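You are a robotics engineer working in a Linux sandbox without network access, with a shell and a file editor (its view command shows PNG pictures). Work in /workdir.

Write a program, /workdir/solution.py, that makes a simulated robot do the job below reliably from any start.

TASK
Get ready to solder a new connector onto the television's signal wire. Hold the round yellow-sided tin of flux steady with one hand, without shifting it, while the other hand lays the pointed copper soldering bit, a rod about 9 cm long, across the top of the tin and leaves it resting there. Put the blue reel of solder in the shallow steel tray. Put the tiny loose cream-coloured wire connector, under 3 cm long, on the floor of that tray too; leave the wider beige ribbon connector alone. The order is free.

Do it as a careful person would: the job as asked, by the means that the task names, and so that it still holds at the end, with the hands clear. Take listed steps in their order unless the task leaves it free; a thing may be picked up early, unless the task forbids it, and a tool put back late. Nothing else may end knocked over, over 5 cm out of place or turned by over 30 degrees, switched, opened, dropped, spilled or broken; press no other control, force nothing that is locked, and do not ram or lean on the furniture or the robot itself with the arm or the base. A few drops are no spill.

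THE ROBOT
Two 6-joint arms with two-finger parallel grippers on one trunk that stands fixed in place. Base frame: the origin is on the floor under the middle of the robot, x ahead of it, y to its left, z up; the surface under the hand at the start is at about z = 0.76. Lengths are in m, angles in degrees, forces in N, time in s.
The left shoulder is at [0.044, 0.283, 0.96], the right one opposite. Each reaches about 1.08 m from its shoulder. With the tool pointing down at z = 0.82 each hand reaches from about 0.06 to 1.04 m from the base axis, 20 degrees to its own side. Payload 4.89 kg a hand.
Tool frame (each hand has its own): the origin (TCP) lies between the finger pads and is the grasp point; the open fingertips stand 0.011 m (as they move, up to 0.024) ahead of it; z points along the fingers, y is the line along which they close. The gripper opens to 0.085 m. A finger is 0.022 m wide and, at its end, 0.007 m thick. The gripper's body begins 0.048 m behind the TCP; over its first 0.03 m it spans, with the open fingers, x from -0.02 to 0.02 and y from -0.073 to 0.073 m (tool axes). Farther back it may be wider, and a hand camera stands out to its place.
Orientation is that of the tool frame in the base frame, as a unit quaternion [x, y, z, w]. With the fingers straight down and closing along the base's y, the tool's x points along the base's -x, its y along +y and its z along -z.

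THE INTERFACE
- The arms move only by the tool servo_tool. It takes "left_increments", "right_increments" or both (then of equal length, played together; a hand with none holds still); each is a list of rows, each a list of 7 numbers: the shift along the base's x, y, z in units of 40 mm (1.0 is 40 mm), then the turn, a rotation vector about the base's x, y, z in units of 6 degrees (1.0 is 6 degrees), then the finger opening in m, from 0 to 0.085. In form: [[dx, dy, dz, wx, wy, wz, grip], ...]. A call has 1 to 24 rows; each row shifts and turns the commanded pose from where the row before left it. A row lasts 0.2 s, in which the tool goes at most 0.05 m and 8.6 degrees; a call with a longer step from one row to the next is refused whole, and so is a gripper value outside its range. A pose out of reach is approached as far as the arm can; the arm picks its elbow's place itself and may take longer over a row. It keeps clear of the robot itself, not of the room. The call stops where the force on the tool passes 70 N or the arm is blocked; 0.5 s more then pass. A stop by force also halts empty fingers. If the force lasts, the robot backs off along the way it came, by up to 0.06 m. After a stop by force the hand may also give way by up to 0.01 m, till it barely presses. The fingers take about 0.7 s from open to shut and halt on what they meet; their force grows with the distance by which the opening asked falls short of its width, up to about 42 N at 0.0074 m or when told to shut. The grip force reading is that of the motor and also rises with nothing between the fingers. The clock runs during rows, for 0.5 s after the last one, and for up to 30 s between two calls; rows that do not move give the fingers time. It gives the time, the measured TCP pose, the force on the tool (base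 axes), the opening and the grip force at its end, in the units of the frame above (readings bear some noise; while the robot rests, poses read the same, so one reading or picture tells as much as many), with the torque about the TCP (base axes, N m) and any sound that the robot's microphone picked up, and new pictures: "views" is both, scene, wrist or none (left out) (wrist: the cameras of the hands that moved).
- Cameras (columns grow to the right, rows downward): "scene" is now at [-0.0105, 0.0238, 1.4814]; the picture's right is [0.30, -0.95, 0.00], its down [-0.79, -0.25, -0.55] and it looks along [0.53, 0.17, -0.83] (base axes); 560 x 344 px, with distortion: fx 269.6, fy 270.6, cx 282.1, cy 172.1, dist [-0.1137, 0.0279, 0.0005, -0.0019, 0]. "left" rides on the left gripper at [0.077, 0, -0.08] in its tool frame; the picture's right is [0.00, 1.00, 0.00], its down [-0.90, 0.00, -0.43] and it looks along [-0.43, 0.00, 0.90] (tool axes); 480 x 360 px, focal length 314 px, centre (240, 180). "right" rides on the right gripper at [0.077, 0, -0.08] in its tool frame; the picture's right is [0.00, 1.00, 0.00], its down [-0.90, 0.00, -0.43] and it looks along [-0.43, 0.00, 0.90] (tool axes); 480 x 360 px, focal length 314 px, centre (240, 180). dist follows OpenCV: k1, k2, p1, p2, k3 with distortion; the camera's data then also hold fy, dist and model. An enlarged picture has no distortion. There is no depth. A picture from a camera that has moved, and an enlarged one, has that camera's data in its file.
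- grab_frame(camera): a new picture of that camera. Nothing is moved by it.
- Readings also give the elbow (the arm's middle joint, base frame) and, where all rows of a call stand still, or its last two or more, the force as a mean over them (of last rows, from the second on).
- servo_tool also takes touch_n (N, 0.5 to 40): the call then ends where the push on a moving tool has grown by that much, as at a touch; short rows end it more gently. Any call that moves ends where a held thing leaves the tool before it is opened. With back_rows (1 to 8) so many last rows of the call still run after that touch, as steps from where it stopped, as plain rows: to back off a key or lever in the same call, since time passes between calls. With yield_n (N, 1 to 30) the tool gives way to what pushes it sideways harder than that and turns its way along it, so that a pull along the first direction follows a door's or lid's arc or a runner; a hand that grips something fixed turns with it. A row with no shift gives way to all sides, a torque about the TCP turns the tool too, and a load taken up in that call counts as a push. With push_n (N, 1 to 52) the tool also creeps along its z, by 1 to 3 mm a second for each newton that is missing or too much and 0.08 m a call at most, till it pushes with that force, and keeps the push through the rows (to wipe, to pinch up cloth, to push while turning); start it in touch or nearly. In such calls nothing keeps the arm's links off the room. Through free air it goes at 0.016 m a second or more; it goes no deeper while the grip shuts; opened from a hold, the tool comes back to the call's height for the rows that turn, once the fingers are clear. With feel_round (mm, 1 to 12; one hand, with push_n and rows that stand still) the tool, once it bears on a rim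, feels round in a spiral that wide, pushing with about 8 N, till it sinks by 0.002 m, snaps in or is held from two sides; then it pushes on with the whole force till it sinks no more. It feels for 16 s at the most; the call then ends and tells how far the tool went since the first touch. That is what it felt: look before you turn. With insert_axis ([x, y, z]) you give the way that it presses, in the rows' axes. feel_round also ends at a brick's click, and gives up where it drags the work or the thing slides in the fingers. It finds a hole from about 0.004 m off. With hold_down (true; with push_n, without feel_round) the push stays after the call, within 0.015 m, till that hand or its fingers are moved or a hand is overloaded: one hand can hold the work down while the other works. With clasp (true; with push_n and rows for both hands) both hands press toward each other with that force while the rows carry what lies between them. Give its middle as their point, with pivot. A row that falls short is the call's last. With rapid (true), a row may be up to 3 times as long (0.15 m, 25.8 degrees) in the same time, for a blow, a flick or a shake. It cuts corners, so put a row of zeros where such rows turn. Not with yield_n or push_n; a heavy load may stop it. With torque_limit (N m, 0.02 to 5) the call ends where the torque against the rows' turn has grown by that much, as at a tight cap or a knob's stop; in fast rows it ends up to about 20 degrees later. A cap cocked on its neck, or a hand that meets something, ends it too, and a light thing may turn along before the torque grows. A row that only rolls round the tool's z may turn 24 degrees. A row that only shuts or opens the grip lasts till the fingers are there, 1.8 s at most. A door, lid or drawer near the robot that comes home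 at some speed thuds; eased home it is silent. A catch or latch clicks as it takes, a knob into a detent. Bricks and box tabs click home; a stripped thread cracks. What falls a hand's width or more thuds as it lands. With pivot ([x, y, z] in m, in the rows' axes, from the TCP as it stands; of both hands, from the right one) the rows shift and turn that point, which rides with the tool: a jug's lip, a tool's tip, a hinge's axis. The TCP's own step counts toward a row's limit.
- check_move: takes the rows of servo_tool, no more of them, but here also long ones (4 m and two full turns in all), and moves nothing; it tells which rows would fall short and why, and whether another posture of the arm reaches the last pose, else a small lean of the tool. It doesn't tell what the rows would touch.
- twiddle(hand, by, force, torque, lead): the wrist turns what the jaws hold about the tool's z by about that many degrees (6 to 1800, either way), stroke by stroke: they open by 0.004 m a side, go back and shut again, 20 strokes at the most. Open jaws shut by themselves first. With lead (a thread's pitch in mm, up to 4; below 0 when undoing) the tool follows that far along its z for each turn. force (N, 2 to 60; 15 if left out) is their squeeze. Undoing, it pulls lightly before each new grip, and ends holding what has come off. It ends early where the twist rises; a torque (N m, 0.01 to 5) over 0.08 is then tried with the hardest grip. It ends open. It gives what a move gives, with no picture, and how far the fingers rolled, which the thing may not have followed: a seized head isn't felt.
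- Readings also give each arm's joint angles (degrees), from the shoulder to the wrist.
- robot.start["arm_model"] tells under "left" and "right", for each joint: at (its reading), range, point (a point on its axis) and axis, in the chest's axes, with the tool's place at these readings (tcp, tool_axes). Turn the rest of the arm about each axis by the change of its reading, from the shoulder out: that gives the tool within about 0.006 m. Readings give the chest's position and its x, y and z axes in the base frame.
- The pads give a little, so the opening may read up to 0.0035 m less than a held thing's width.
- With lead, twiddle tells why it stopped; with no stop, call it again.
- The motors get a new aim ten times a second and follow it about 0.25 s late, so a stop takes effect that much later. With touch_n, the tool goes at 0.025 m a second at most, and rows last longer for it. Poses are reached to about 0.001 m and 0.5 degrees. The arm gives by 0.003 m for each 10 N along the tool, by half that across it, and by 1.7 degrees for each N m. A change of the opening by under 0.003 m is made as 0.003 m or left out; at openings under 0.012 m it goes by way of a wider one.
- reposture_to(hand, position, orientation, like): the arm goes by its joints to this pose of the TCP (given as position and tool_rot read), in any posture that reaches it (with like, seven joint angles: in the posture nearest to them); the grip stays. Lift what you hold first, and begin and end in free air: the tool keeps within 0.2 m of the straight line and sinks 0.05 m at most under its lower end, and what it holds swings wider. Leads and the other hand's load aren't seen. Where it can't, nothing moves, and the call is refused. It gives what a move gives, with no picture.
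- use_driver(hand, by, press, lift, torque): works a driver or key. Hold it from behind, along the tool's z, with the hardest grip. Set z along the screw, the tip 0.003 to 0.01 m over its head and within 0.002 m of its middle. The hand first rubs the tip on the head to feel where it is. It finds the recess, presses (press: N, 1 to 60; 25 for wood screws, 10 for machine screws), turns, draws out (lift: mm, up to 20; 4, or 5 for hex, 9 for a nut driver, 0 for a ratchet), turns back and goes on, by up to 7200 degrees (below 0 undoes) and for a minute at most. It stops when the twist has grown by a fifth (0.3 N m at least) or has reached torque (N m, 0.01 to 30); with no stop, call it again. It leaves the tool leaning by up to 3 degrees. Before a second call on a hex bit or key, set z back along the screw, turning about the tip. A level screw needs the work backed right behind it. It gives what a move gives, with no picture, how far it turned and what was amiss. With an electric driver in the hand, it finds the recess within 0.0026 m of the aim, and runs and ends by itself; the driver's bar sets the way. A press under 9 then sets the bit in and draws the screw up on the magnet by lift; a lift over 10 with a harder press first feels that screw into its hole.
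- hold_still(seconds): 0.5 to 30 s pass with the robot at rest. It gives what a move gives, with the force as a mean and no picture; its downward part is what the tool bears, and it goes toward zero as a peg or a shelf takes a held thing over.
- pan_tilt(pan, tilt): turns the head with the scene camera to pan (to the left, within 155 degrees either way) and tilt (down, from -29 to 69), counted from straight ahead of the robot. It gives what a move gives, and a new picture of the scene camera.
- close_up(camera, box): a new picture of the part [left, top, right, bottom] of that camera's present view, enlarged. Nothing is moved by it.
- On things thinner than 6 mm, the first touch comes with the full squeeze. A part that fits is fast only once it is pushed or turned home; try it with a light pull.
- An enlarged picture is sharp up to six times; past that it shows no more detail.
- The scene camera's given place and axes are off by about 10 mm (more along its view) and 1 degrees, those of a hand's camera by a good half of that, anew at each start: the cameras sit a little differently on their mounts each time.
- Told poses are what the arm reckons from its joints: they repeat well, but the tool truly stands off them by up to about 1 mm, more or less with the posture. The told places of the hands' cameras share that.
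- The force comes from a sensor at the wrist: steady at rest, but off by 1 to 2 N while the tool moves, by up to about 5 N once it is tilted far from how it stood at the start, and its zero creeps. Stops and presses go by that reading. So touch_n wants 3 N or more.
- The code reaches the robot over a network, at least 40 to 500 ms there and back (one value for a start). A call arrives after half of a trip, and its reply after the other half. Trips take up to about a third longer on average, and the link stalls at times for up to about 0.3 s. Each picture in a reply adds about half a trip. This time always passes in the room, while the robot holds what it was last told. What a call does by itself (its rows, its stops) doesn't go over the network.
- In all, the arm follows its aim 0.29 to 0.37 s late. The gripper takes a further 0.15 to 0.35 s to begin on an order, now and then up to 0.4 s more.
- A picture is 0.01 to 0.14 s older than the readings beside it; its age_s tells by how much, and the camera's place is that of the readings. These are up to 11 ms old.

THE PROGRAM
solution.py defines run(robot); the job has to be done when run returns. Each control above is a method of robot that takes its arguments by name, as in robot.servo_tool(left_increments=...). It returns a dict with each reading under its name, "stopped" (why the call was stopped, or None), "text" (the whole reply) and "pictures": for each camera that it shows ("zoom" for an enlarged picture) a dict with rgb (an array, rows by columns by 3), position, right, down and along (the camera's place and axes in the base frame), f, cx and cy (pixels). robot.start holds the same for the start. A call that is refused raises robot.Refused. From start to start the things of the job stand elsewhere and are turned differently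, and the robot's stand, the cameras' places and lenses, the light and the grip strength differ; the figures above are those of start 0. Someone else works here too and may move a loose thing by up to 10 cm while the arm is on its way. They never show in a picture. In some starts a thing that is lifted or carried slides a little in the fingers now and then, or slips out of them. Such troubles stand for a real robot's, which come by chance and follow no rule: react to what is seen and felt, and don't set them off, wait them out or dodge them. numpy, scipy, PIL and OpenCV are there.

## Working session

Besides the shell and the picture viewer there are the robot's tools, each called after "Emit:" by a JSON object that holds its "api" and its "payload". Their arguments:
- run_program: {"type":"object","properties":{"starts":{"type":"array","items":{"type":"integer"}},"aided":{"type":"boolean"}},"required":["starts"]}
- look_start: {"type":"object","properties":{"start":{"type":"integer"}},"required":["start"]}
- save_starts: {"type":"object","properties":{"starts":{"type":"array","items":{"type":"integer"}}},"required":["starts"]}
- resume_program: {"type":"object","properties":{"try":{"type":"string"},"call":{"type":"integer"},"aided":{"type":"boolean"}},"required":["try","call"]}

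Start 0 reads:
time: 0.0
left_position: [0.5611, 0.2269, 1.0057]
left_tool_rot: [0.0, 1.0, 0.0, 0.0]
left_wrist_force: [0.0, 0.0, 0.0]
left_torque: [0.0, 0.0, 0.0]
left_grip_width: 0.0851
left_grasp_force: 0.1
left_joint angles: [6.6, 7.0, 0.0, 103.0, 110.0, 90.0, 6.6]
left_elbow: [0.111, 0.407, 1.382]
right_position: [0.6443, -0.1683, 1.0643]
right_tool_rot: [0.0, 1.0, 0.0, 0.0]
right_wrist_force: [0.0, 0.0, 0.0]
right_torque: [0.0, 0.0, 0.0]
right_grip_width: 0.0851
right_grasp_force: 0.0
right_joint angles: [11.2, 18.4, 0.0, 79.9, 98.3, 90.0, 11.1]
right_elbow: [0.1899, -0.3871, 1.363]
chest position: [-0.0002, 0.0001, 0.96]
chest axes: [[1.0, -0.0002, 0.0], [0.0002, 1.0, 0.0], [0.0, 0.0, 1.0]]
head pan, tilt: [17.5, 56.3]
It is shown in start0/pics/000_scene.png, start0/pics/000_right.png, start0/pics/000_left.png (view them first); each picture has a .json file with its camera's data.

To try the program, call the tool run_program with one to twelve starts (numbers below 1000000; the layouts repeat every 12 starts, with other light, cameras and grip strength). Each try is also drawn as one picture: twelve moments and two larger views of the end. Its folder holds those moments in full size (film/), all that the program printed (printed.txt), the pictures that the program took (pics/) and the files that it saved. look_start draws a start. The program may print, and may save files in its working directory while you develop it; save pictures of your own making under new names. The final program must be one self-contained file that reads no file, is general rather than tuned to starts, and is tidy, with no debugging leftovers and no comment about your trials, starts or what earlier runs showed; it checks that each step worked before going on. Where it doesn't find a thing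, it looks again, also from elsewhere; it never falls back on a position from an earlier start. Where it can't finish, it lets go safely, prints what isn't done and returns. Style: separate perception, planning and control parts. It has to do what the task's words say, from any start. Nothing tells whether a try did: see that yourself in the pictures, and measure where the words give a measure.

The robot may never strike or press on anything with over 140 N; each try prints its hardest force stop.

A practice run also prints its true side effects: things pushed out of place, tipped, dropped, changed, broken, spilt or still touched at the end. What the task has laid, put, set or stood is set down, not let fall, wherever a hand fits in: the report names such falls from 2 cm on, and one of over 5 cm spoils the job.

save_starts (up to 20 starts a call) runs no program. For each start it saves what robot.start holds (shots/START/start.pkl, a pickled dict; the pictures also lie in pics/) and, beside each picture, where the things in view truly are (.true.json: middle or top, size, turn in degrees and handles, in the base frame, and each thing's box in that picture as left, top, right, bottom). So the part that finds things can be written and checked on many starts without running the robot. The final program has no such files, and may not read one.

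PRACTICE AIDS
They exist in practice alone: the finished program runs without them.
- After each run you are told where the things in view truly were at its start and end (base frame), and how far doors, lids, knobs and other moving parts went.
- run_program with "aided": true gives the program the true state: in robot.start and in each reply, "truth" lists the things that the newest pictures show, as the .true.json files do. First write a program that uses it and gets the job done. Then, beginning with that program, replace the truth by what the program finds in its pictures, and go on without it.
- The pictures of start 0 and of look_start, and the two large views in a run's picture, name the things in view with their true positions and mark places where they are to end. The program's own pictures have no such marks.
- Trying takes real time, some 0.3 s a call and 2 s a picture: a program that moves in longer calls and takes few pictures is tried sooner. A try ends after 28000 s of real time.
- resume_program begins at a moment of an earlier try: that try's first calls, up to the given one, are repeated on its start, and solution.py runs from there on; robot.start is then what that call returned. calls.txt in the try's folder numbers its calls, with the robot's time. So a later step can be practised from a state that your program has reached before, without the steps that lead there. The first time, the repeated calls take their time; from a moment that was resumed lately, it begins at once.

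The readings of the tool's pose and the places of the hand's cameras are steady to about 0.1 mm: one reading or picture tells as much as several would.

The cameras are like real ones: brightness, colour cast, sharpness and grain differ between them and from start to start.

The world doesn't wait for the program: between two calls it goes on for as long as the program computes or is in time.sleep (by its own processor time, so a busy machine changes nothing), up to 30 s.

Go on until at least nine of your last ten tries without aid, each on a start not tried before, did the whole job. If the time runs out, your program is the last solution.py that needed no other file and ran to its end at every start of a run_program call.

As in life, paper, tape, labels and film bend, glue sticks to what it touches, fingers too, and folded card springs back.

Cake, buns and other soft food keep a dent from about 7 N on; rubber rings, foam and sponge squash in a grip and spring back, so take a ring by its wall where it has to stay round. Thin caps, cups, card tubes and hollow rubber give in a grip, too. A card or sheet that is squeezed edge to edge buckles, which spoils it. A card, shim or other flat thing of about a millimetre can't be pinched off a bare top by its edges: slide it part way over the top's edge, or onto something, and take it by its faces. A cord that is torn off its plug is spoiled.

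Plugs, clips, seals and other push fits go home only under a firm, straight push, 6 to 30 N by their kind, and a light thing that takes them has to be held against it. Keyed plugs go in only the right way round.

```bash
cd /workdir; ls -laR . | head -50; cat start0/pics/*.json; nproc; free -g; python3 -c "import numpy, scipy, cv2, PIL; print(numpy.__version__, scipy.__version__, cv2.__version__, PIL.__version__)"; pip list 2>/dev/null
```

```text
.:
total 16
drwxr-xr-x  4 agent agent 4096 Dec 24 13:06 .
drwxr-xr-x 22 root  root  4096 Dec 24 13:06 ..
drwxr-xr-x  2 agent agent 4096 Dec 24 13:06 pics
drwxr-xr-x  3 agent agent 4096 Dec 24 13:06 start0

./pics:
total 8
drwxr-xr-x 2 agent agent 4096 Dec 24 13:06 .
drwxr-xr-x 4 agent agent 4096 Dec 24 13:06 ..

./start0:
total 12
drwxr-xr-x 3 agent agent 4096 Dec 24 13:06 .
drwxr-xr-x 4 agent agent 4096 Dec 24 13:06 ..
drwxr-xr-x 2 agent agent 4096 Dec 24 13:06 pics

./start0/pics:
total 924
drwxr-xr-x 2 agent agent   4096 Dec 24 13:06 .
drwxr-xr-x 3 agent agent   4096 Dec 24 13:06 ..
-rw-r--r-- 1 agent agent    191 Jan  1  1970 000_left.json
-rw-r--r-- 1 agent agent 310773 Jan  1  1970 000_left.png
-rw-r--r-- 1 agent agent    197 Jan  1  1970 000_right.json
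-rw-r--r-- 1 agent agent 286964 Jan  1  1970 000_right.png
-rw-r--r-- 1 agent agent    278 Jan  1  1970 000_scene.json
-rw-r--r-- 1 agent agent 320429 Jan  1  1970 000_scene.png
{"position": [0.4844, 0.2277, 1.0863], "right": [0.0006, 1.0, 0.0007], "down": [0.9029, -0.0008, 0.43], "along": [0.43, 0.0004, -0.9029], "f": 313.5, "cx": 240.0, "cy": 180.0, "age_s": 0.053}{"position": [0.5667, -0.1688, 1.1446], "right": [0.0005, 1.0, 0.0001], "down": [0.9029, -0.0005, 0.4299], "along": [0.4299, -0.0001, -0.9029], "f": 313.5, "cx": 240.0, "cy": 180.0, "age_s": 0.035}{"position": [-0.0105, 0.0238, 1.4814], "right": [0.3002, -0.9539, 0.0], "down": [-0.7937, -0.2498, -0.5547], "along": [0.5291, 0.1665, -0.8321], "f": 269.6, "cx": 282.1, "cy": 172.1, "fy": 270.6, "dist": [-0.1137, 0.0279, 0.0005, -0.0019, 0], "model": "radial", "age_s": 0.046}2
               total        used        free      shared  buff/cache   available
Mem:               3           0           3           0           0           3
Swap:              0           0           0
2.3.5 1.16.1 4.12.0 12.3.0
```

View /workdir/start0/pics/000_scene.png

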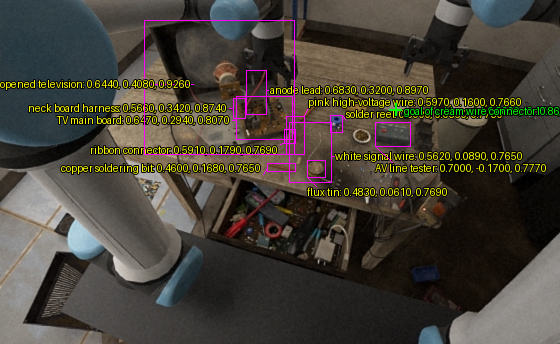

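View /workdir/start0/pics/000_right.png

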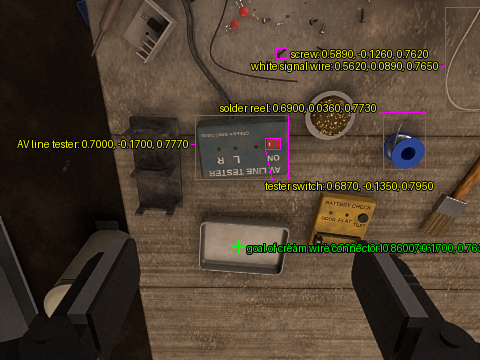

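View /workdir/start0/pics/000_left.png

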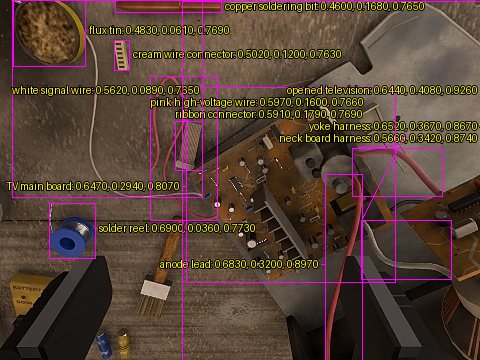

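Emit:
{"api": "save_starts", "payload": {"starts": [0,1,2,3,4,5,6,7,8,9,10,11,12,13,14,15,16,17,18,19]}}

```text
shots/0: start.pkl, pics/000_scene.true.json, pics/000_right.true.json, pics/000_left.true.json
shots/1: start.pkl, pics/000_scene.true.json, pics/000_right.true.json, pics/000_left.true.json
shots/2: start.pkl, pics/000_scene.true.json, pics/000_right.true.json, pics/000_left.true.json
shots/3: start.pkl, pics/000_scene.true.json, pics/000_right.true.json, pics/000_left.true.json
shots/4: start.pkl, pics/000_scene.true.json, pics/000_right.true.json, pics/000_left.true.json
shots/5: start.pkl, pics/000_scene.true.json, pics/000_right.true.json, pics/000_left.true.json
shots/6: start.pkl, pics/000_scene.true.json, pics/000_right.true.json, pics/000_left.true.json
shots/7: start.pkl, pics/000_scene.true.json, pics/000_right.true.json, pics/000_left.true.json
shots/8: start.pkl, pics/000_scene.true.json, pics/000_right.true.json, pics/000_left.true.json
shots/9: start.pkl, pics/000_scene.true.json, pics/000_right.true.json, pics/000_left.true.json
shots/10: start.pkl, pics/000_scene.true.json, pics/000_right.true.json, pics/000_left.true.json
shots/11: start.pkl, pics/000_scene.true.json, pics/000_right.true.json, pics/000_left.true.json
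shots/12: start.pkl, pics/000_scene.true.json, pics/000_right.true.json, pics/000_left.true.json
shots/13: start.pkl, pics/000_scene.true.json, pics/000_right.true.json, pics/000_left.true.json
shots/14: start.pkl, pics/000_scene.true.json, pics/000_right.true.json, pics/000_left.true.json
shots/15: start.pkl, pics/000_scene.true.json, pics/000_right.true.json, pics/000_left.true.json
shots/16: start.pkl, pics/000_scene.true.json, pics/000_right.true.json, pics/000_left.true.json
shots/17: start.pkl, pics/000_scene.true.json, pics/000_right.true.json, pics/000_left.true.json
shots/18: start.pkl, pics/000_scene.true.json, pics/000_right.true.json, pics/000_left.true.json
shots/19: start.pkl, pics/000_scene.true.json, pics/000_right.true.json, pics/000_left.true.json
```

```bash
cd /workdir; ls shots/0 shots/0/pics; cat shots/0/pics/000_scene.true.json; echo; cat shots/0/pics/000_right.true.json; echo; cat shots/0/pics/000_left.true.json; python3 -c "
import pickle
d=pickle.load(open('shots/0/start.pkl','rb'))
for k,v in d.items():
    if k=='pictures':
        for c,p in v.items(): print(c,{a:(b.shape if a=='rgb' else b) for a,b in p.items()})
    else: print(k,':',v)
"
```

```text
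shots/0:
pics
start.pkl

shots/0/pics:
000_left.json
000_left.png
000_left.true.json
000_right.json
000_right.png
000_right.true.json
000_scene.json
000_scene.png
000_scene.true.json
{"time_s": 0.0, "things": [{"name": "flux tin", "centre": [0.483, 0.061, 0.769], "size": [0.055, 0.055, 0.016], "yaw": -108.0, "tilt": 3, "foot_top_z": [0.76, 0.779], "box": [307, 160, 325, 177]}, {"name": "copper soldering bit", "centre": [0.46, 0.168, 0.765], "size": [0.093, 0.011, 0.01], "yaw": -90.0, "tilt": 0, "foot_top_z": [0.76, 0.77], "box": [267, 163, 295, 171]}, {"name": "solder reel", "centre": [0.69, 0.036, 0.773], "size": [0.069, 0.04, 0.026], "yaw": 171.0, "tilt": 0, "foot_top_z": [0.76, 0.786], "box": [330, 115, 342, 132]}, {"name": "parts tray", "top": [0.86, -0.17, 0.763], "size": [0.116, 0.076], "yaw": -95.0}, {"name": "cream wire connector", "centre": [0.502, 0.12, 0.763], "size": [0.026, 0.009, 0.007], "yaw": -180.0, "tilt": 0, "foot_top_z": [0.76, 0.767]}, {"name": "neck board harness", "centre": [0.566, 0.342, 0.874], "corners": [[0.571, 0.329, 0.837], [0.571, 0.356, 0.911], [0.561, 0.35, 0.885], [0.562, 0.336, 0.861]], "top_z": 0.911, "box": [233, 98, 245, 118]}, {"name": "anode lead", "centre": [0.683, 0.32, 0.897], "corners": [[0.757, 0.315, 0.933], [0.76, 0.349, 0.943], [0.594, 0.331, 0.846], [0.595, 0.33, 0.832]], "top_z": 0.944, "box": [246, 70, 266, 114]}, {"name": "yoke harness", "centre": [0.652, 0.367, 0.867], "corners": [[0.659, 0.356, 0.857], [0.64, 0.387, 0.911], [0.64, 0.387, 0.911], [0.656, 0.357, 0.844]], "top_z": 0.911}, {"name": "TV main board", "centre": [0.647, 0.294, 0.807], "size": [0.165, 0.178, 0.054], "yaw": -57.0, "tilt": 0, "foot_top_z": [0.78, 0.834], "box": [236, 96, 292, 139]}, {"name": "ribbon connector", "centre": [0.591, 0.179, 0.769], "size":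 [0.05, 0.02, 0.005], "yaw": -13.0, "tilt": 16, "foot_top_z": [0.76, 0.778], "box": [284, 129, 295, 143]}, {"name": "pink high-voltage wire", "centre": [0.597, 0.16, 0.766], "corners": [[0.663, 0.17, 0.775], [0.666, 0.208, 0.786], [0.521, 0.165, 0.762], [0.529, 0.155, 0.762]], "top_z": 0.786, "box": [286, 116, 304, 154]}, {"name": "tester switch", "centre": [0.687, -0.135, 0.795], "moves": "turns", "axis": [1.0, 0.07, 0.0], "pivot": [0.687, -0.135, 0.795], "now": -10.0, "shut_open": [-10.0, 10.0]}, {"name": "white signal wire", "centre": [0.562, 0.089, 0.765], "corners": [[0.654, 0.101, 0.761], [0.64, 0.192, 0.786], [0.444, 0.004, 0.775], [0.445, -0.002, 0.777]], "top_z": 0.786, "box": [289, 122, 331, 182]}, {"name": "AV line tester", "centre": [0.7, -0.17, 0.777], "size": [0.11, 0.07, 0.034], "yaw": -86.0, "tilt": 0, "foot_top_z": [0.76, 0.794], "box": [375, 122, 410, 146]}, {"name": "opened television", "centre": [0.644, 0.408, 0.926], "size": [0.398, 0.344, 0.333], "yaw": -57.0, "tilt": 0, "foot_top_z": [0.76, 1.093], "box": [144, 20, 294, 154]}, {"name": "screw", "centre": [0.589, -0.126, 0.762], "size": [0.014, 0.006, 0.006], "yaw": 130.0, "tilt": 7, "foot_top_z": [0.758, 0.766]}]}
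{"time_s": 0.0, "things": [{"name": "flux tin", "centre": [0.483, 0.061, 0.769], "size": [0.055, 0.055, 0.016], "yaw": -108.0, "tilt": 3, "foot_top_z": [0.76, 0.779]}, {"name": "copper soldering bit", "centre": [0.46, 0.168, 0.765], "size": [0.093, 0.011, 0.01], "yaw": -90.0, "tilt": 0, "foot_top_z": [0.76, 0.77]}, {"name": "solder reel", "centre": [0.69, 0.036, 0.773], "size": [0.069, 0.04, 0.026], "yaw": 171.0, "tilt": 0, "foot_top_z": [0.76, 0.786], "box": [383, 112, 425, 169]}, {"name": "parts tray", "top": [0.86, -0.17, 0.763], "size": [0.116, 0.076], "yaw": -95.0}, {"name": "cream wire connector", "centre": [0.502, 0.12, 0.763], "size": [0.026, 0.009, 0.007], "yaw": -180.0, "tilt": 0, "foot_top_z": [0.76, 0.767]}, {"name": "neck board harness", "centre": [0.566, 0.342, 0.874], "corners": [[0.571, 0.329, 0.837], [0.571, 0.356, 0.911], [0.561, 0.35, 0.885], [0.562, 0.336, 0.861]], "top_z": 0.911}, {"name": "anode lead", "centre": [0.683, 0.32, 0.897], "corners": [[0.757, 0.315, 0.933], [0.76, 0.349, 0.943], [0.594, 0.331, 0.846], [0.595, 0.33, 0.832]], "top_z": 0.944}, {"name": "yoke harness", "centre": [0.652, 0.367, 0.867], "corners": [[0.659, 0.356, 0.857], [0.64, 0.387, 0.911], [0.64, 0.387, 0.911], [0.656, 0.357, 0.844]], "top_z": 0.911}, {"name": "TV main board", "centre": [0.647, 0.294, 0.807], "size": [0.165, 0.178, 0.054], "yaw": -57.0, "tilt": 0, "foot_top_z": [0.78, 0.834]}, {"name": "ribbon connector", "centre": [0.591, 0.179, 0.769], "size": [0.05, 0.02, 0.005], "yaw": -13.0, "tilt": 16, "foot_top_z": [0.76, 0.778]}, {"name": "pink high-voltage wire", "centre": [0.597, 0.16, 0.766], "corners": [[0.663, 0.17, 0.775], [0.666, 0.208, 0.786], [0.521, 0.165, 0.762], [0.529, 0.155, 0.762]], "top_z": 0.786}, {"name": "tester switch", "centre": [0.687, -0.135, 0.795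], "moves": "turns", "axis": [1.0, 0.07, 0.0], "pivot": [0.687, -0.135, 0.795], "now": -10.0, "shut_open": [-10.0, 10.0], "box": [265, 138, 280, 149]}, {"name": "white signal wire", "centre": [0.562, 0.089, 0.765], "corners": [[0.654, 0.101, 0.761], [0.64, 0.192, 0.786], [0.444, 0.004, 0.775], [0.445, -0.002, 0.777]], "top_z": 0.786, "box": [445, 7, 480, 111]}, {"name": "AV line tester", "centre": [0.7, -0.17, 0.777], "size": [0.11, 0.07, 0.034], "yaw": -86.0, "tilt": 0, "foot_top_z": [0.76, 0.794], "box": [195, 115, 288, 179]}, {"name": "opened television", "centre": [0.644, 0.408, 0.926], "size": [0.398, 0.344, 0.333], "yaw": -57.0, "tilt": 0, "foot_top_z": [0.76, 1.093]}, {"name": "screw", "centre": [0.589, -0.126, 0.762], "size": [0.014, 0.006, 0.006], "yaw": 130.0, "tilt": 7, "foot_top_z": [0.758, 0.766], "box": [276, 48, 287, 58]}]}
{"time_s": 0.0, "things": [{"name": "flux tin", "centre": [0.483, 0.061, 0.769], "size": [0.055, 0.055, 0.016], "yaw": -108.0, "tilt": 3, "foot_top_z": [0.76, 0.779], "box": [13, 0, 85, 66]}, {"name": "copper soldering bit", "centre": [0.46, 0.168, 0.765], "size": [0.093, 0.011, 0.01], "yaw": -90.0, "tilt": 0, "foot_top_z": [0.76, 0.77], "box": [115, 0, 221, 12]}, {"name": "solder reel", "centre": [0.69, 0.036, 0.773], "size": [0.069, 0.04, 0.026], "yaw": 171.0, "tilt": 0, "foot_top_z": [0.76, 0.786], "box": [49, 203, 95, 258]}, {"name": "parts tray", "top": [0.86, -0.17, 0.763], "size": [0.116, 0.076], "yaw": -95.0}, {"name": "cream wire connector", "centre": [0.502, 0.12, 0.763], "size": [0.026, 0.009, 0.007], "yaw": -180.0, "tilt": 0, "foot_top_z": [0.76, 0.767], "box": [114, 40, 129, 70]}, {"name": "neck board harness", "centre": [0.566, 0.342, 0.874], "corners": [[0.571, 0.329, 0.837], [0.571, 0.356, 0.911], [0.561, 0.35, 0.885], [0.562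, 0.336, 0.861]], "top_z": 0.911, "box": [352, 148, 442, 196]}, {"name": "anode lead", "centre": [0.683, 0.32, 0.897], "corners": [[0.757, 0.315, 0.933], [0.76, 0.349, 0.943], [0.594, 0.331, 0.846], [0.595, 0.33, 0.832]], "top_z": 0.944, "box": [325, 174, 362, 360]}, {"name": "yoke harness", "centre": [0.652, 0.367, 0.867], "corners": [[0.659, 0.356, 0.857], [0.64, 0.387, 0.911], [0.64, 0.387, 0.911], [0.656, 0.357, 0.844]], "top_z": 0.911, "box": [361, 220, 451, 279]}, {"name": "TV main board", "centre": [0.647, 0.294, 0.807], "size": [0.165, 0.178, 0.054], "yaw": -57.0, "tilt": 0, "foot_top_z": [0.78, 0.834], "box": [186, 87, 395, 282]}, {"name": "ribbon connector", "centre": [0.591, 0.179, 0.769], "size": [0.05, 0.02, 0.005], "yaw": -13.0, "tilt": 16, "foot_top_z": [0.76, 0.778], "box": [175, 121, 202, 170]}, {"name": "pink high-voltage wire", "centre": [0.597, 0.16, 0.766], "corners": [[0.663, 0.17, 0.775], [0.666, 0.208, 0.786], [0.521, 0.165, 0.762], [0.529, 0.155, 0.762]], "top_z": 0.786, "box": [150, 76, 217, 220]}, {"name": "tester switch", "centre": [0.687, -0.135, 0.795], "moves": "turns", "axis": [1.0, 0.07, 0.0], "pivot": [0.687, -0.135, 0.795], "now": -10.0, "shut_open": [-10.0, 10.0]}, {"name": "white signal wire", "centre": [0.562, 0.089, 0.765], "corners": [[0.654, 0.101, 0.761], [0.64, 0.192, 0.786], [0.444, 0.004, 0.775], [0.445, -0.002, 0.777]], "top_z": 0.786, "box": [12, 0, 202, 197]}, {"name": "AV line tester", "centre": [0.7, -0.17, 0.777], "size": [0.11, 0.07, 0.034], "yaw": -86.0, "tilt": 0, "foot_top_z": [0.76, 0.794]}, {"name": "opened television", "centre": [0.644, 0.408, 0.926], "size": [0.398, 0.344, 0.333], "yaw": -57.0, "tilt": 0, "foot_top_z": [0.76, 1.093], "box": [182, 1, 480, 360]}, {"name": "screw", "centre": [0.589, -0.126, 0.762],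 "size": [0.014, 0.006, 0.006], "yaw": 130.0, "tilt": 7, "foot_top_z": [0.758, 0.766]}]}stopped : None
text : time: 0.0
left_position: [0.5611, 0.2269, 1.0057]
left_tool_rot: [0.0, 1.0, 0.0, 0.0]
left_wrist_force: [0.0, 0.0, 0.0]
left_torque: [0.0, 0.0, 0.0]
left_grip_width: 0.0851
left_grasp_force: 0.1
left_joint angles: [6.6, 7.0, 0.0, 103.0, 110.0, 90.0, 6.6]
left_elbow: [0.111, 0.407, 1.382]
right_position: [0.6443, -0.1683, 1.0643]
right_tool_rot: [0.0, 1.0, 0.0, 0.0]
right_wrist_force: [0.0, 0.0, 0.0]
right_torque: [0.0, 0.0, 0.0]
right_grip_width: 0.0851
right_grasp_force: 0.0
right_joint angles: [11.2, 18.4, 0.0, 79.9, 98.3, 90.0, 11.1]
right_elbow: [0.1899, -0.3871, 1.363]
chest position: [-0.0002, 0.0001, 0.96]
chest axes: [[1.0, -0.0002, 0.0], [0.0002, 1.0, 0.0], [0.0, 0.0, 1.0]]
head pan, tilt: [17.5, 56.3]
time : 0.0
left_position : [0.5611, 0.2269, 1.0057]
left_tool_rot : [0.0, 1.0, 0.0, 0.0]
left_wrist_force : [0.0, 0.0, 0.0]
left_torque : [0.0, 0.0, 0.0]
left_grip_width : 0.0851
left_grasp_force : 0.1
left_joint angles : [6.6, 7.0, 0.0, 103.0, 110.0, 90.0, 6.6]
left_elbow : [0.111, 0.407, 1.382]
right_position : [0.6443, -0.1683, 1.0643]
right_tool_rot : [0.0, 1.0, 0.0, 0.0]
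right_wrist_force : [0.0, 0.0, 0.0]
right_torque : [0.0, 0.0, 0.0]
right_grip_width : 0.0851
right_grasp_force : 0.0
right_joint angles : [11.2, 18.4, 0.0, 79.9, 98.3, 90.0, 11.1]
right_elbow : [0.1899, -0.3871, 1.363]
chest position : [-0.0002, 0.0001, 0.96]
chest axes : [[1.0, -0.0002, 0.0], [0.0002, 1.0, 0.0], [0.0, 0.0, 1.0]]
head pan, tilt : [17.5, 56.3]
scene {'position': array([-0.0105,  0.0238,  1.4814]), 'right': array([ 0.3002, -0.9539,  0.    ]), 'down': array([-0.7937, -0.2498, -0.5547]), 'along': array([ 0.5291,  0.1665, -0.8321]), 'f': 269.6, 'cx': 282.1, 'cy': 172.1, 'fy': 270.6, 'dist': array([-0.1137,  0.0279,  0.0005, -0.0019,  0.    ]), 'model': 'radial', 'age_s': 0.046, 'rgb': (344, 560, 3)}
right {'position': array([ 0.5667, -0.1688,  1.1446]), 'right': array([5.e-04, 1.e+00, 1.e-04]), 'down': array([ 9.029e-01, -5.000e-04,  4.299e-01]), 'along': array([ 4.299e-01, -1.000e-04, -9.029e-01]), 'f': 313.5, 'cx': 240.0, 'cy': 180.0, 'age_s': 0.035, 'rgb': (360, 480, 3)}
left {'position': array([0.4844, 0.2277, 1.0863]), 'right': array([6.e-04, 1.e+00, 7.e-04]), 'down': array([ 9.029e-01, -8.000e-04,  4.300e-01]), 'along': array([ 4.300e-01,  4.000e-04, -9.029e-01]), 'f': 313.5, 'cx': 240.0, 'cy': 180.0, 'age_s': 0.053, 'rgb': (360, 480, 3)}
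arm_model : {'left': {'at': [6.62, 7.03, 0.0, 102.98, 109.97, 90.01, 6.64], 'range': [[-170.0, 170.0], [-95.0, 112.0], [0.0, 0.0], [2.0, 164.0], [-66.0, 273.0], [-170.0, 170.0], [-175.0, 175.0]], 'point': [[0.06, 0.42, 0.0], [0.0441, 0.2829, 0.0], [0.0441, 0.2829, 0.0], [0.1109, 0.4071, 0.4218], [0.4768, 0.3646, 0.2877], [0.4621, 0.2385, 0.2877], [0.5614, 0.227, 0.1876]], 'axis': [[0.0, 0.0, -1.0], [0.1152, 0.9933, 0.0], [0.0, 0.0, 0.0], [0.1152, 0.9933, 0.0], [-0.1152, -0.9933, 0.0], [0.9933, -0.1152, -0.0007], [0.0006, -0.0003, 1.0]], 'slides': [False, False, False, False, False, False, False], 'tcp': [0.5613, 0.227, 0.0456], 'tool_axes': [[-1.0, -0.0004, 0.0006], [-0.0004, 1.0, 0.0003], [-0.0006, 0.0003, -1.0]]}, 'right': {'at': [11.16, 18.42, 0.0, 79.92, 98.31, 90.0, 11.12], 'range': [[-170.0, 170.0], [-95.0, 112.0], [0.0, 0.0], [2.0, 164.0], [-66.0, 273.0], [-170.0, 170.0], [-175.0, 175.0]], 'point': [[0.06, -0.42, 0.0], [0.0333, -0.2846, 0.0], [0.0333, -0.2846, 0.0], [0.1904, -0.3871, 0.4032], [0.5709, -0.312, 0.3463], [0.5464, -0.1875, 0.3463], [0.6444, -0.1681, 0.2463]], 'axis': [[0.0, 0.0, 1.0], [-0.1936, 0.9811, 0.0], [0.0, 0.0, 0.0], [-0.1936, 0.9811, 0.0], [0.1936, -0.9811, 0.0], [-0.9811, -0.1936, 0.0006], [-0.0006, -0.0002, -1.0]], 'slides': [False, False, False, False, False, False, False], 'tcp': [0.6443, -0.1681, 0.1042], 'tool_axes': [[-1.0, -0.0008, 0.0006], [-0.0008, 1.0, -0.0002], [-0.0006, -0.0002, -1.0]]}}
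```

```bash
cd /workdir; mkdir -p dev view; cat > dev/summ.py <<'E'
import json,pickle,sys,numpy as np
for s in range(20):
    d=pickle.load(open(f'shots/{s}/start.pkl','rb'))
    T={}
    for c in ('scene','left','right'):
        for t in json.load(open(f'shots/{s}/pics/000_{c}.true.json'))['things']: T[t['name']]=t
    print(s,'L',d['left_position'],'R',d['right_position'],d['head pan, tilt'],'chest',d['chest position'],d['chest axes'][0], [k for k in T if k not in ('flux tin','copper soldering bit','solder reel','parts tray','cream wire connector','opened television','AV line tester','ribbon connector','neck board harness','anode lead','yoke harness','TV main board','pink high-voltage wire','tester switch','white signal wire','screw')])
    for n in ('flux tin','copper soldering bit','solder reel','parts tray','cream wire connector','opened television','AV line tester','ribbon connector'):
        t=T.get(n)
        if t: print('   ',n[:12].ljust(12),t.get('centre',t.get('top')),t['size'],t['yaw'],t.get('tilt'),t.get('foot_top_z'))
E
python3 dev/summ.py
python3 - <<'E'
import pickle,numpy as np,cv2
ims=[]
for s in range(12):
    d=pickle.load(open(f'/workdir/shots/{s}/start.pkl','rb'))
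    im=d['pictures']['scene']['rgb'][:,:,::-1].copy()
    cv2.putText(im,str(s),(5,20),0,0.7,(0,255,255),2)
    ims.append(im)
print([i.shape for i in ims])
cv2.imwrite('/workdir/view/scenes.png',np.vstack([np.hstack(ims[i:i+3]) for i in range(0,12,3)]))
E
```

```text
0 L [0.5611, 0.2269, 1.0057] R [0.6443, -0.1683, 1.0643] [17.5, 56.3] chest [-0.0002, 0.0001, 0.96] [1.0, -0.0002, 0.0] []
    flux tin     [0.483, 0.061, 0.769] [0.055, 0.055, 0.016] -108.0 3 [0.76, 0.779]
    copper solde [0.46, 0.168, 0.765] [0.093, 0.011, 0.01] -90.0 0 [0.76, 0.77]
    solder reel  [0.69, 0.036, 0.773] [0.069, 0.04, 0.026] 171.0 0 [0.76, 0.786]
    parts tray   [0.86, -0.17, 0.763] [0.116, 0.076] -95.0 None None
    cream wire c [0.502, 0.12, 0.763] [0.026, 0.009, 0.007] -180.0 0 [0.76, 0.767]
    opened telev [0.644, 0.408, 0.926] [0.398, 0.344, 0.333] -57.0 0 [0.76, 1.093]
    AV line test [0.7, -0.17, 0.777] [0.11, 0.07, 0.034] -86.0 0 [0.76, 0.794]
    ribbon conne [0.591, 0.179, 0.769] [0.05, 0.02, 0.005] -13.0 16 [0.76, 0.778]
1 L [0.5995, 0.2798, 0.9691] R [0.5363, -0.1624, 1.0141] [9.3, 42.9] chest [0.0, 0.0, 0.9598] [1.0, -0.0002, 0.0] ['red slider', 'middle socket switch', 'far socket switch', 'black plug adapter', 'near socket switch']
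    flux tin     [0.487, 0.11, 0.769] [0.055, 0.055, 0.016] -144.0 3 [0.759, 0.779]
    copper solde [0.46, 0.218, 0.765] [0.093, 0.011, 0.01] -90.0 0 [0.76, 0.77]
    solder reel  [0.704, 0.063, 0.773] [0.069, 0.04, 0.026] -100.0 0 [0.76, 0.786]
    parts tray   [0.86, -0.12, 0.763] [0.116, 0.076] -95.0 None None
    cream wire c [0.416, 0.116, 0.763] [0.026, 0.009, 0.007] 44.0 0 [0.76, 0.767]
    ribbon conne [0.591, 0.229, 0.769] [0.05, 0.02, 0.005] -13.0 16 [0.76, 0.778]
2 L [0.5304, 0.1816, 1.0511] R [0.614, -0.3082, 1.0094] [10.7, 42.1] chest [-0.0001, -0.0002, 0.9601] [1.0, -0.0002, 0.0] ['heat sink', 'far socket switch', 'middle socket switch', 'black plug adapter', 'disc capacitor']
    flux tin     [0.481, 0.026, 0.77] [0.055, 0.055, 0.016] -14.0 1 [0.762, 0.778]
    copper solde [0.46, 0.118, 0.765] [0.093, 0.011, 0.01] -90.0 0 [0.76, 0.77]
    solder reel  [0.673, -0.029, 0.773] [0.069, 0.04, 0.026] 104.0 0 [0.76, 0.786]
    parts tray   [0.86, -0.22, 0.763] [0.116, 0.076] -95.0 None None
    cream wire c [0.596, -0.006, 0.763] [0.026, 0.009, 0.007] 90.0 0 [0.76, 0.767]
    AV line test [0.7, -0.22, 0.777] [0.11, 0.07, 0.034] -86.0 0 [0.76, 0.794]
3 L [0.6025, 0.3255, 1.0044] R [0.6153, -0.165, 1.0056] [-2.2, 48.5] chest [0.0001, 0.0, 0.9599] [1.0, -0.0002, 0.0] ['disc capacitor']
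    flux tin     [0.483, 0.061, 0.769] [0.055, 0.055, 0.016] 31.0 3 [0.759, 0.78]
    copper solde [0.46, 0.168, 0.765] [0.093, 0.011, 0.01] -90.0 0 [0.76, 0.77]
    solder reel  [0.703, 0.029, 0.773] [0.069, 0.04, 0.026] 90.0 0 [0.76, 0.786]
    parts tray   [0.86, -0.17, 0.763] [0.116, 0.076] -95.0 None None
    cream wire c [0.413, 0.094, 0.763] [0.026, 0.009, 0.007] -117.0 0 [0.76, 0.767]
    opened telev [0.644, 0.408, 0.926] [0.398, 0.344, 0.333] -57.0 0 [0.76, 1.093]
    AV line test [0.7, -0.17, 0.777] [0.11, 0.07, 0.034] -86.0 0 [0.76, 0.794]
4 L [0.6359, 0.2461, 1.0576] R [0.5852, -0.1839, 0.9952] [10.4, 54.7] chest [-0.0001, 0.0, 0.96] [1.0, -0.0002, 0.0] ['red slider', 'slide switch', 'disc capacitor', 'black jumper wire']
    flux tin     [0.504, 0.084, 0.769] [0.055, 0.055, 0.016] 97.0 3 [0.759, 0.779]
    copper solde [0.51, 0.168, 0.765] [0.093, 0.011, 0.01] -90.0 0 [0.76, 0.77]
    solder reel  [0.729, 0.024, 0.773] [0.069, 0.04, 0.026] -154.0 0 [0.76, 0.786]
    parts tray   [0.91, -0.17, 0.763] [0.116, 0.076] -95.0 None None
    cream wire c [0.579, 0.011, 0.763] [0.026, 0.009, 0.007] -110.0 0 [0.76, 0.767]
5 L [0.5243, 0.2867, 0.9833] R [0.629, -0.178, 1.0415] [-4.9, 38.3] chest [0.0001, -0.0001, 0.9601] [1.0, -0.0002, 0.0] ['disc capacitor', 'red slider']
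    flux tin     [0.534, 0.058, 0.769] [0.055, 0.055, 0.016] -128.0 3 [0.76, 0.779]
    copper solde [0.51, 0.168, 0.765] [0.093, 0.011, 0.01] -90.0 0 [0.76, 0.77]
    solder reel  [0.74, 0.034, 0.773] [0.069, 0.04, 0.026] 176.0 0 [0.76, 0.786]
    parts tray   [0.91, -0.17, 0.763] [0.116, 0.076] -95.0 None None
    cream wire c [0.649, 0.018, 0.763] [0.026, 0.009, 0.007] -37.0 0 [0.76, 0.767]
    ribbon conne [0.641, 0.179, 0.769] [0.05, 0.02, 0.005] -13.0 16 [0.76, 0.778]
6 L [0.5083, 0.2359, 0.9742] R [0.6714, -0.3365, 1.0657] [4.1, 40.8] chest [-0.0, -0.0, 0.9599] [1.0, -0.0002, 0.0] ['red speaker wire', 'iron rest']
    flux tin     [0.559, 0.038, 0.77] [0.055, 0.055, 0.016] 67.0 4 [0.76, 0.78]
    copper solde [0.46, 0.118, 0.765] [0.093, 0.011, 0.01] -90.0 0 [0.76, 0.77]
    solder reel  [0.72, -0.012, 0.773] [0.069, 0.04, 0.026] -96.0 0 [0.76, 0.786]
    parts tray   [0.86, -0.22, 0.763] [0.116, 0.076] -95.0 None None
    opened telev [0.644, 0.358, 0.926] [0.398, 0.344, 0.333] -57.0 0 [0.76, 1.093]
    AV line test [0.7, -0.22, 0.777] [0.11, 0.07, 0.034] -86.0 0 [0.76, 0.794]
    ribbon conne [0.591, 0.129, 0.769] [0.05, 0.02, 0.005] -13.0 16 [0.76, 0.778]
7 L [0.5281, 0.2837, 0.976] R [0.6294, -0.2147, 0.9888] [-6.2, 48.7] chest [-0.0002, -0.0, 0.96] [1.0, -0.0002, 0.0] ['far socket switch', 'heat sink', 'black plug adapter', 'soldering iron', 'red slider', 'disc capacitor', 'orange iron plug']
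    flux tin     [0.53, 0.11, 0.77] [0.055, 0.055, 0.016] 53.0 3 [0.76, 0.779]
    copper solde [0.51, 0.218, 0.765] [0.093, 0.011, 0.01] -90.0 0 [0.76, 0.77]
    solder reel  [0.757, 0.076, 0.773] [0.069, 0.04, 0.026] 2.0 0 [0.76, 0.786]
    parts tray   [0.91, -0.12, 0.763] [0.116, 0.076] -95.0 None None
    cream wire c [0.622, 0.093, 0.763] [0.026, 0.009, 0.007] -173.0 0 [0.76, 0.767]
8 L [0.6211, 0.2932, 1.0538] R [0.598, -0.2024, 1.0385] [-13.1, 42.4] chest [0.0002, 0.0, 0.96] [1.0, -0.0002, 0.0] ['red slider', 'middle socket switch', 'far socket switch', 'black plug adapter', 'disc capacitor', 'slide switch']
    flux tin     [0.529, 0.061, 0.77] [0.055, 0.055, 0.016] -86.0 4 [0.759, 0.78]
    copper solde [0.51, 0.168, 0.765] [0.093, 0.011, 0.01] -90.0 0 [0.76, 0.77]
    solder reel  [0.711, 0.029, 0.773] [0.069, 0.04, 0.026] -130.0 0 [0.76, 0.786]
    parts tray   [0.91, -0.17, 0.763] [0.116, 0.076] -95.0 None None
    cream wire c [0.607, 0.111, 0.763] [0.026, 0.009, 0.007] -106.0 0 [0.76, 0.767]
    opened telev [0.694, 0.408, 0.926] [0.398, 0.344, 0.333] -57.0 0 [0.76, 1.093]
9 L [0.4948, 0.2639, 0.9631] R [0.6493, -0.3039, 0.979] [8.0, 57.3] chest [-0.0, 0.0001, 0.96] [1.0, -0.0002, 0.0] ['iron rest', 'heat sink', 'black plug adapter']
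    flux tin     [0.49, 0.062, 0.769] [0.055, 0.055, 0.016] 160.0 3 [0.76, 0.779]
    copper solde [0.46, 0.168, 0.765] [0.093, 0.011, 0.01] -90.0 0 [0.76, 0.77]
    solder reel  [0.671, 0.032, 0.773] [0.069, 0.04, 0.026] -138.0 0 [0.76, 0.786]
    parts tray   [0.86, -0.17, 0.763] [0.116, 0.076] -95.0 None None
    cream wire c [0.582, -0.016, 0.763] [0.026, 0.009, 0.007] -97.0 0 [0.76, 0.767]
    AV line test [0.7, -0.17, 0.777] [0.11, 0.07, 0.034] -86.0 0 [0.76, 0.794]
    ribbon conne [0.591, 0.179, 0.769] [0.05, 0.02, 0.005] -13.0 16 [0.76, 0.778]
10 L [0.4571, 0.3246, 1.0101] R [0.6245, -0.1964, 1.0431] [4.4, 37.7] chest [-0.0001, -0.0002, 0.9599] [1.0, -0.0002, 0.0] ['heat sink', 'disc capacitor', 'iron rest']
    flux tin     [0.522, 0.129, 0.769] [0.055, 0.055, 0.016] -22.0 3 [0.76, 0.779]
    copper solde [0.46, 0.218, 0.765] [0.093, 0.011, 0.01] -90.0 0 [0.76, 0.77]
    solder reel  [0.664, 0.062, 0.773] [0.069, 0.04, 0.026] -166.0 0 [0.76, 0.786]
    parts tray   [0.86, -0.12, 0.763] [0.116, 0.076] -95.0 None None
    cream wire c [0.595, 0.089, 0.763] [0.026, 0.009, 0.007] -6.0 0 [0.76, 0.767]
    AV line test [0.7, -0.12, 0.777] [0.11, 0.07, 0.034] -86.0 0 [0.76, 0.794]
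    ribbon conne [0.591, 0.229, 0.769] [0.05, 0.02, 0.005] -13.0 16 [0.76, 0.778]
11 L [0.6064, 0.2977, 1.0652] R [0.5112, -0.2301, 1.065] [-5.4, 56.4] chest [0.0001, -0.0001, 0.9601] [1.0, -0.0002, 0.0] ['black plug adapter', 'orange iron plug', 'middle socket switch', 'near socket switch', 'far socket switch', 'red slider']
    flux tin     [0.504, 0.058, 0.768] [0.055, 0.055, 0.016] -90.0 0 [0.76, 0.776]
    copper solde [0.46, 0.168, 0.765] [0.093, 0.011, 0.01] -90.0 0 [0.76, 0.77]
    solder reel  [0.691, 0.008, 0.773] [0.069, 0.04, 0.026] 160.0 0 [0.76, 0.786]
    parts tray   [0.86, -0.17, 0.763] [0.116, 0.076] -95.0 None None
    cream wire c [0.441, 0.061, 0.763] [0.026, 0.009, 0.007] -100.0 0 [0.76, 0.767]
    opened telev [0.644, 0.408, 0.926] [0.398, 0.344, 0.333] -57.0 0 [0.76, 1.093]
12 L [0.6084, 0.3868, 1.0699] R [0.6284, -0.1925, 1.0694] [5.2, 43.7] chest [0.0001, -0.0, 0.9599] [1.0, -0.0002, 0.0] ['red speaker wire', 'disc capacitor', 'heat sink']
    flux tin     [0.483, 0.061, 0.769] [0.055, 0.055, 0.016] -108.0 3 [0.76, 0.779]
    copper solde [0.46, 0.168, 0.765] [0.093, 0.011, 0.01] -90.0 0 [0.76, 0.77]
    solder reel  [0.69, 0.036, 0.773] [0.069, 0.04, 0.026] 171.0 0 [0.76, 0.786]
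    parts tray   [0.86, -0.17, 0.763] [0.116, 0.076] -95.0 None None
    cream wire c [0.502, 0.12, 0.763] [0.026, 0.009, 0.007] -180.0 0 [0.76, 0.767]
    opened telev [0.644, 0.408, 0.926] [0.398, 0.344, 0.333] -57.0 0 [0.76, 1.093]
    AV line test [0.7, -0.17, 0.777] [0.11, 0.07, 0.034] -86.0 0 [0.76, 0.794]
13 L [0.6134, 0.2889, 1.0715] R [0.5497, -0.109, 0.965] [8.4, 52.9] chest [-0.0001, 0.0, 0.9598] [1.0, -0.0002, 0.0] ['red slider', 'disc capacitor', 'black jumper wire']
    flux tin     [0.487, 0.11, 0.769] [0.055, 0.055, 0.016] -144.0 3 [0.759, 0.779]
    copper solde [0.46, 0.218, 0.765] [0.093, 0.011, 0.01] -90.0 0 [0.76, 0.77]
    solder reel  [0.704, 0.063, 0.773] [0.069, 0.04, 0.026] -100.0 0 [0.76, 0.786]
    parts tray   [0.86, -0.12, 0.763] [0.116, 0.076] -95.0 None None
    cream wire c [0.416, 0.116, 0.763] [0.026, 0.009, 0.007] 44.0 0 [0.76, 0.767]
14 L [0.5962, 0.2126, 1.0407] R [0.7075, -0.3441, 1.0335] [9.5, 58.1] chest [-0.0001, 0.0, 0.9601] [1.0, -0.0002, 0.0] ['iron rest', 'heat sink']
    flux tin     [0.481, 0.026, 0.77] [0.055, 0.055, 0.016] -14.0 1 [0.762, 0.778]
    copper solde [0.46, 0.118, 0.765] [0.093, 0.011, 0.01] -90.0 0 [0.76, 0.77]
    solder reel  [0.673, -0.029, 0.773] [0.069, 0.04, 0.026] 104.0 0 [0.76, 0.786]
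    parts tray   [0.86, -0.22, 0.763] [0.116, 0.076] -95.0 None None
    cream wire c [0.596, -0.006, 0.763] [0.026, 0.009, 0.007] 90.0 0 [0.76, 0.767]
    opened telev [0.644, 0.358, 0.926] [0.398, 0.344, 0.333] -57.0 0 [0.76, 1.093]
    AV line test [0.7, -0.22, 0.777] [0.11, 0.07, 0.034] -86.0 0 [0.76, 0.794]
    ribbon conne [0.591, 0.129, 0.769] [0.05, 0.02, 0.005] -13.0 16 [0.76, 0.778]
15 L [0.647, 0.3353, 1.0052] R [0.6161, -0.155, 1.0678] [10.2, 60.2] chest [-0.0001, -0.0001, 0.9599] [1.0, -0.0002, 0.0] ['red speaker wire', 'inner mains lead']
    flux tin     [0.483, 0.061, 0.769] [0.055, 0.055, 0.016] 31.0 3 [0.759, 0.78]
    copper solde [0.46, 0.168, 0.765] [0.093, 0.011, 0.01] -90.0 0 [0.76, 0.77]
    solder reel  [0.703, 0.029, 0.773] [0.069, 0.04, 0.026] 90.0 0 [0.76, 0.786]
    parts tray   [0.86, -0.17, 0.763] [0.116, 0.076] -95.0 None None
    opened telev [0.644, 0.408, 0.926] [0.398, 0.344, 0.333] -57.0 0 [0.76, 1.093]
    AV line test [0.7, -0.17, 0.777] [0.11, 0.07, 0.034] -86.0 0 [0.76, 0.794]
    ribbon conne [0.591, 0.179, 0.769] [0.05, 0.02, 0.005] -13.0 16 [0.76, 0.778]
16 L [0.6823, 0.3572, 1.0551] R [0.5722, -0.271, 1.0497] [14.0, 48.9] chest [0.0001, -0.0002, 0.9601] [1.0, -0.0002, 0.0] ['black plug adapter', 'far socket switch', 'middle socket switch', 'orange iron plug', 'near socket switch', 'soldering iron']
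    flux tin     [0.504, 0.084, 0.769] [0.055, 0.055, 0.016] 97.0 3 [0.759, 0.779]
    copper solde [0.51, 0.168, 0.765] [0.093, 0.011, 0.01] -90.0 0 [0.76, 0.77]
    solder reel  [0.729, 0.024, 0.773] [0.069, 0.04, 0.026] -154.0 0 [0.76, 0.786]
    parts tray   [0.91, -0.17, 0.763] [0.116, 0.076] -95.0 None None
    cream wire c [0.579, 0.011, 0.763] [0.026, 0.009, 0.007] -110.0 0 [0.76, 0.767]
    opened telev [0.694, 0.408, 0.926] [0.398, 0.344, 0.333] -57.0 0 [0.76, 1.093]
17 L [0.54, 0.2898, 0.9862] R [0.5377, -0.1579, 0.991] [-13.4, 45.4] chest [0.0001, -0.0002, 0.96] [1.0, -0.0002, 0.0] ['red slider', 'slide switch', 'disc capacitor', 'grey phono plug']
    flux tin     [0.534, 0.058, 0.769] [0.055, 0.055, 0.016] -128.0 3 [0.76, 0.779]
    copper solde [0.51, 0.168, 0.765] [0.093, 0.011, 0.01] -90.0 0 [0.76, 0.77]
    solder reel  [0.74, 0.034, 0.773] [0.069, 0.04, 0.026] 176.0 0 [0.76, 0.786]
    parts tray   [0.91, -0.17, 0.763] [0.116, 0.076] -95.0 None None
    cream wire c [0.649, 0.018, 0.763] [0.026, 0.009, 0.007] -37.0 0 [0.76, 0.767]
18 L [0.6814, 0.2831, 1.0157] R [0.5707, -0.3356, 1.0482] [7.7, 44.9] chest [-0.0, 0.0, 0.9602] [1.0, -0.0002, 0.0] ['far socket switch', 'black plug adapter', 'middle socket switch', 'heat sink', 'orange iron plug', 'soldering iron', 'extension board']
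    flux tin     [0.559, 0.038, 0.77] [0.055, 0.055, 0.016] 67.0 4 [0.76, 0.78]
    copper solde [0.46, 0.118, 0.765] [0.093, 0.011, 0.01] -90.0 0 [0.76, 0.77]
    solder reel  [0.72, -0.012, 0.773] [0.069, 0.04, 0.026] -96.0 0 [0.76, 0.786]
    parts tray   [0.86, -0.22, 0.763] [0.116, 0.076] -95.0 None None
    opened telev [0.644, 0.358, 0.926] [0.398, 0.344, 0.333] -57.0 0 [0.76, 1.093]
19 L [0.6312, 0.3106, 0.9957] R [0.5965, -0.1821, 1.0121] [4.9, 45.0] chest [-0.0, 0.0001, 0.96] [1.0, -0.0002, 0.0] ['far socket switch', 'black plug adapter', 'middle socket switch', 'heat sink', 'red slider', 'orange iron plug']
    flux tin     [0.53, 0.11, 0.77] [0.055, 0.055, 0.016] 53.0 3 [0.76, 0.779]
    copper solde [0.51, 0.218, 0.765] [0.093, 0.011, 0.01] -90.0 0 [0.76, 0.77]
    solder reel  [0.757, 0.076, 0.773] [0.069, 0.04, 0.026] 2.0 0 [0.76, 0.786]
    parts tray   [0.91, -0.12, 0.763] [0.116, 0.076] -95.0 None None
    cream wire c [0.622, 0.093, 0.763] [0.026, 0.009, 0.007] -173.0 0 [0.76, 0.767]
    ribbon conne [0.641, 0.229, 0.769] [0.05, 0.02, 0.005] -13.0 16 [0.76, 0.778]
[(344, 560, 3), (344, 560, 3), (344, 560, 3), (344, 560, 3), (344, 560, 3), (344, 560, 3), (344, 560, 3), (344, 560, 3), (344, 560, 3), (344, 560, 3), (344, 560, 3), (344, 560, 3)]
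```

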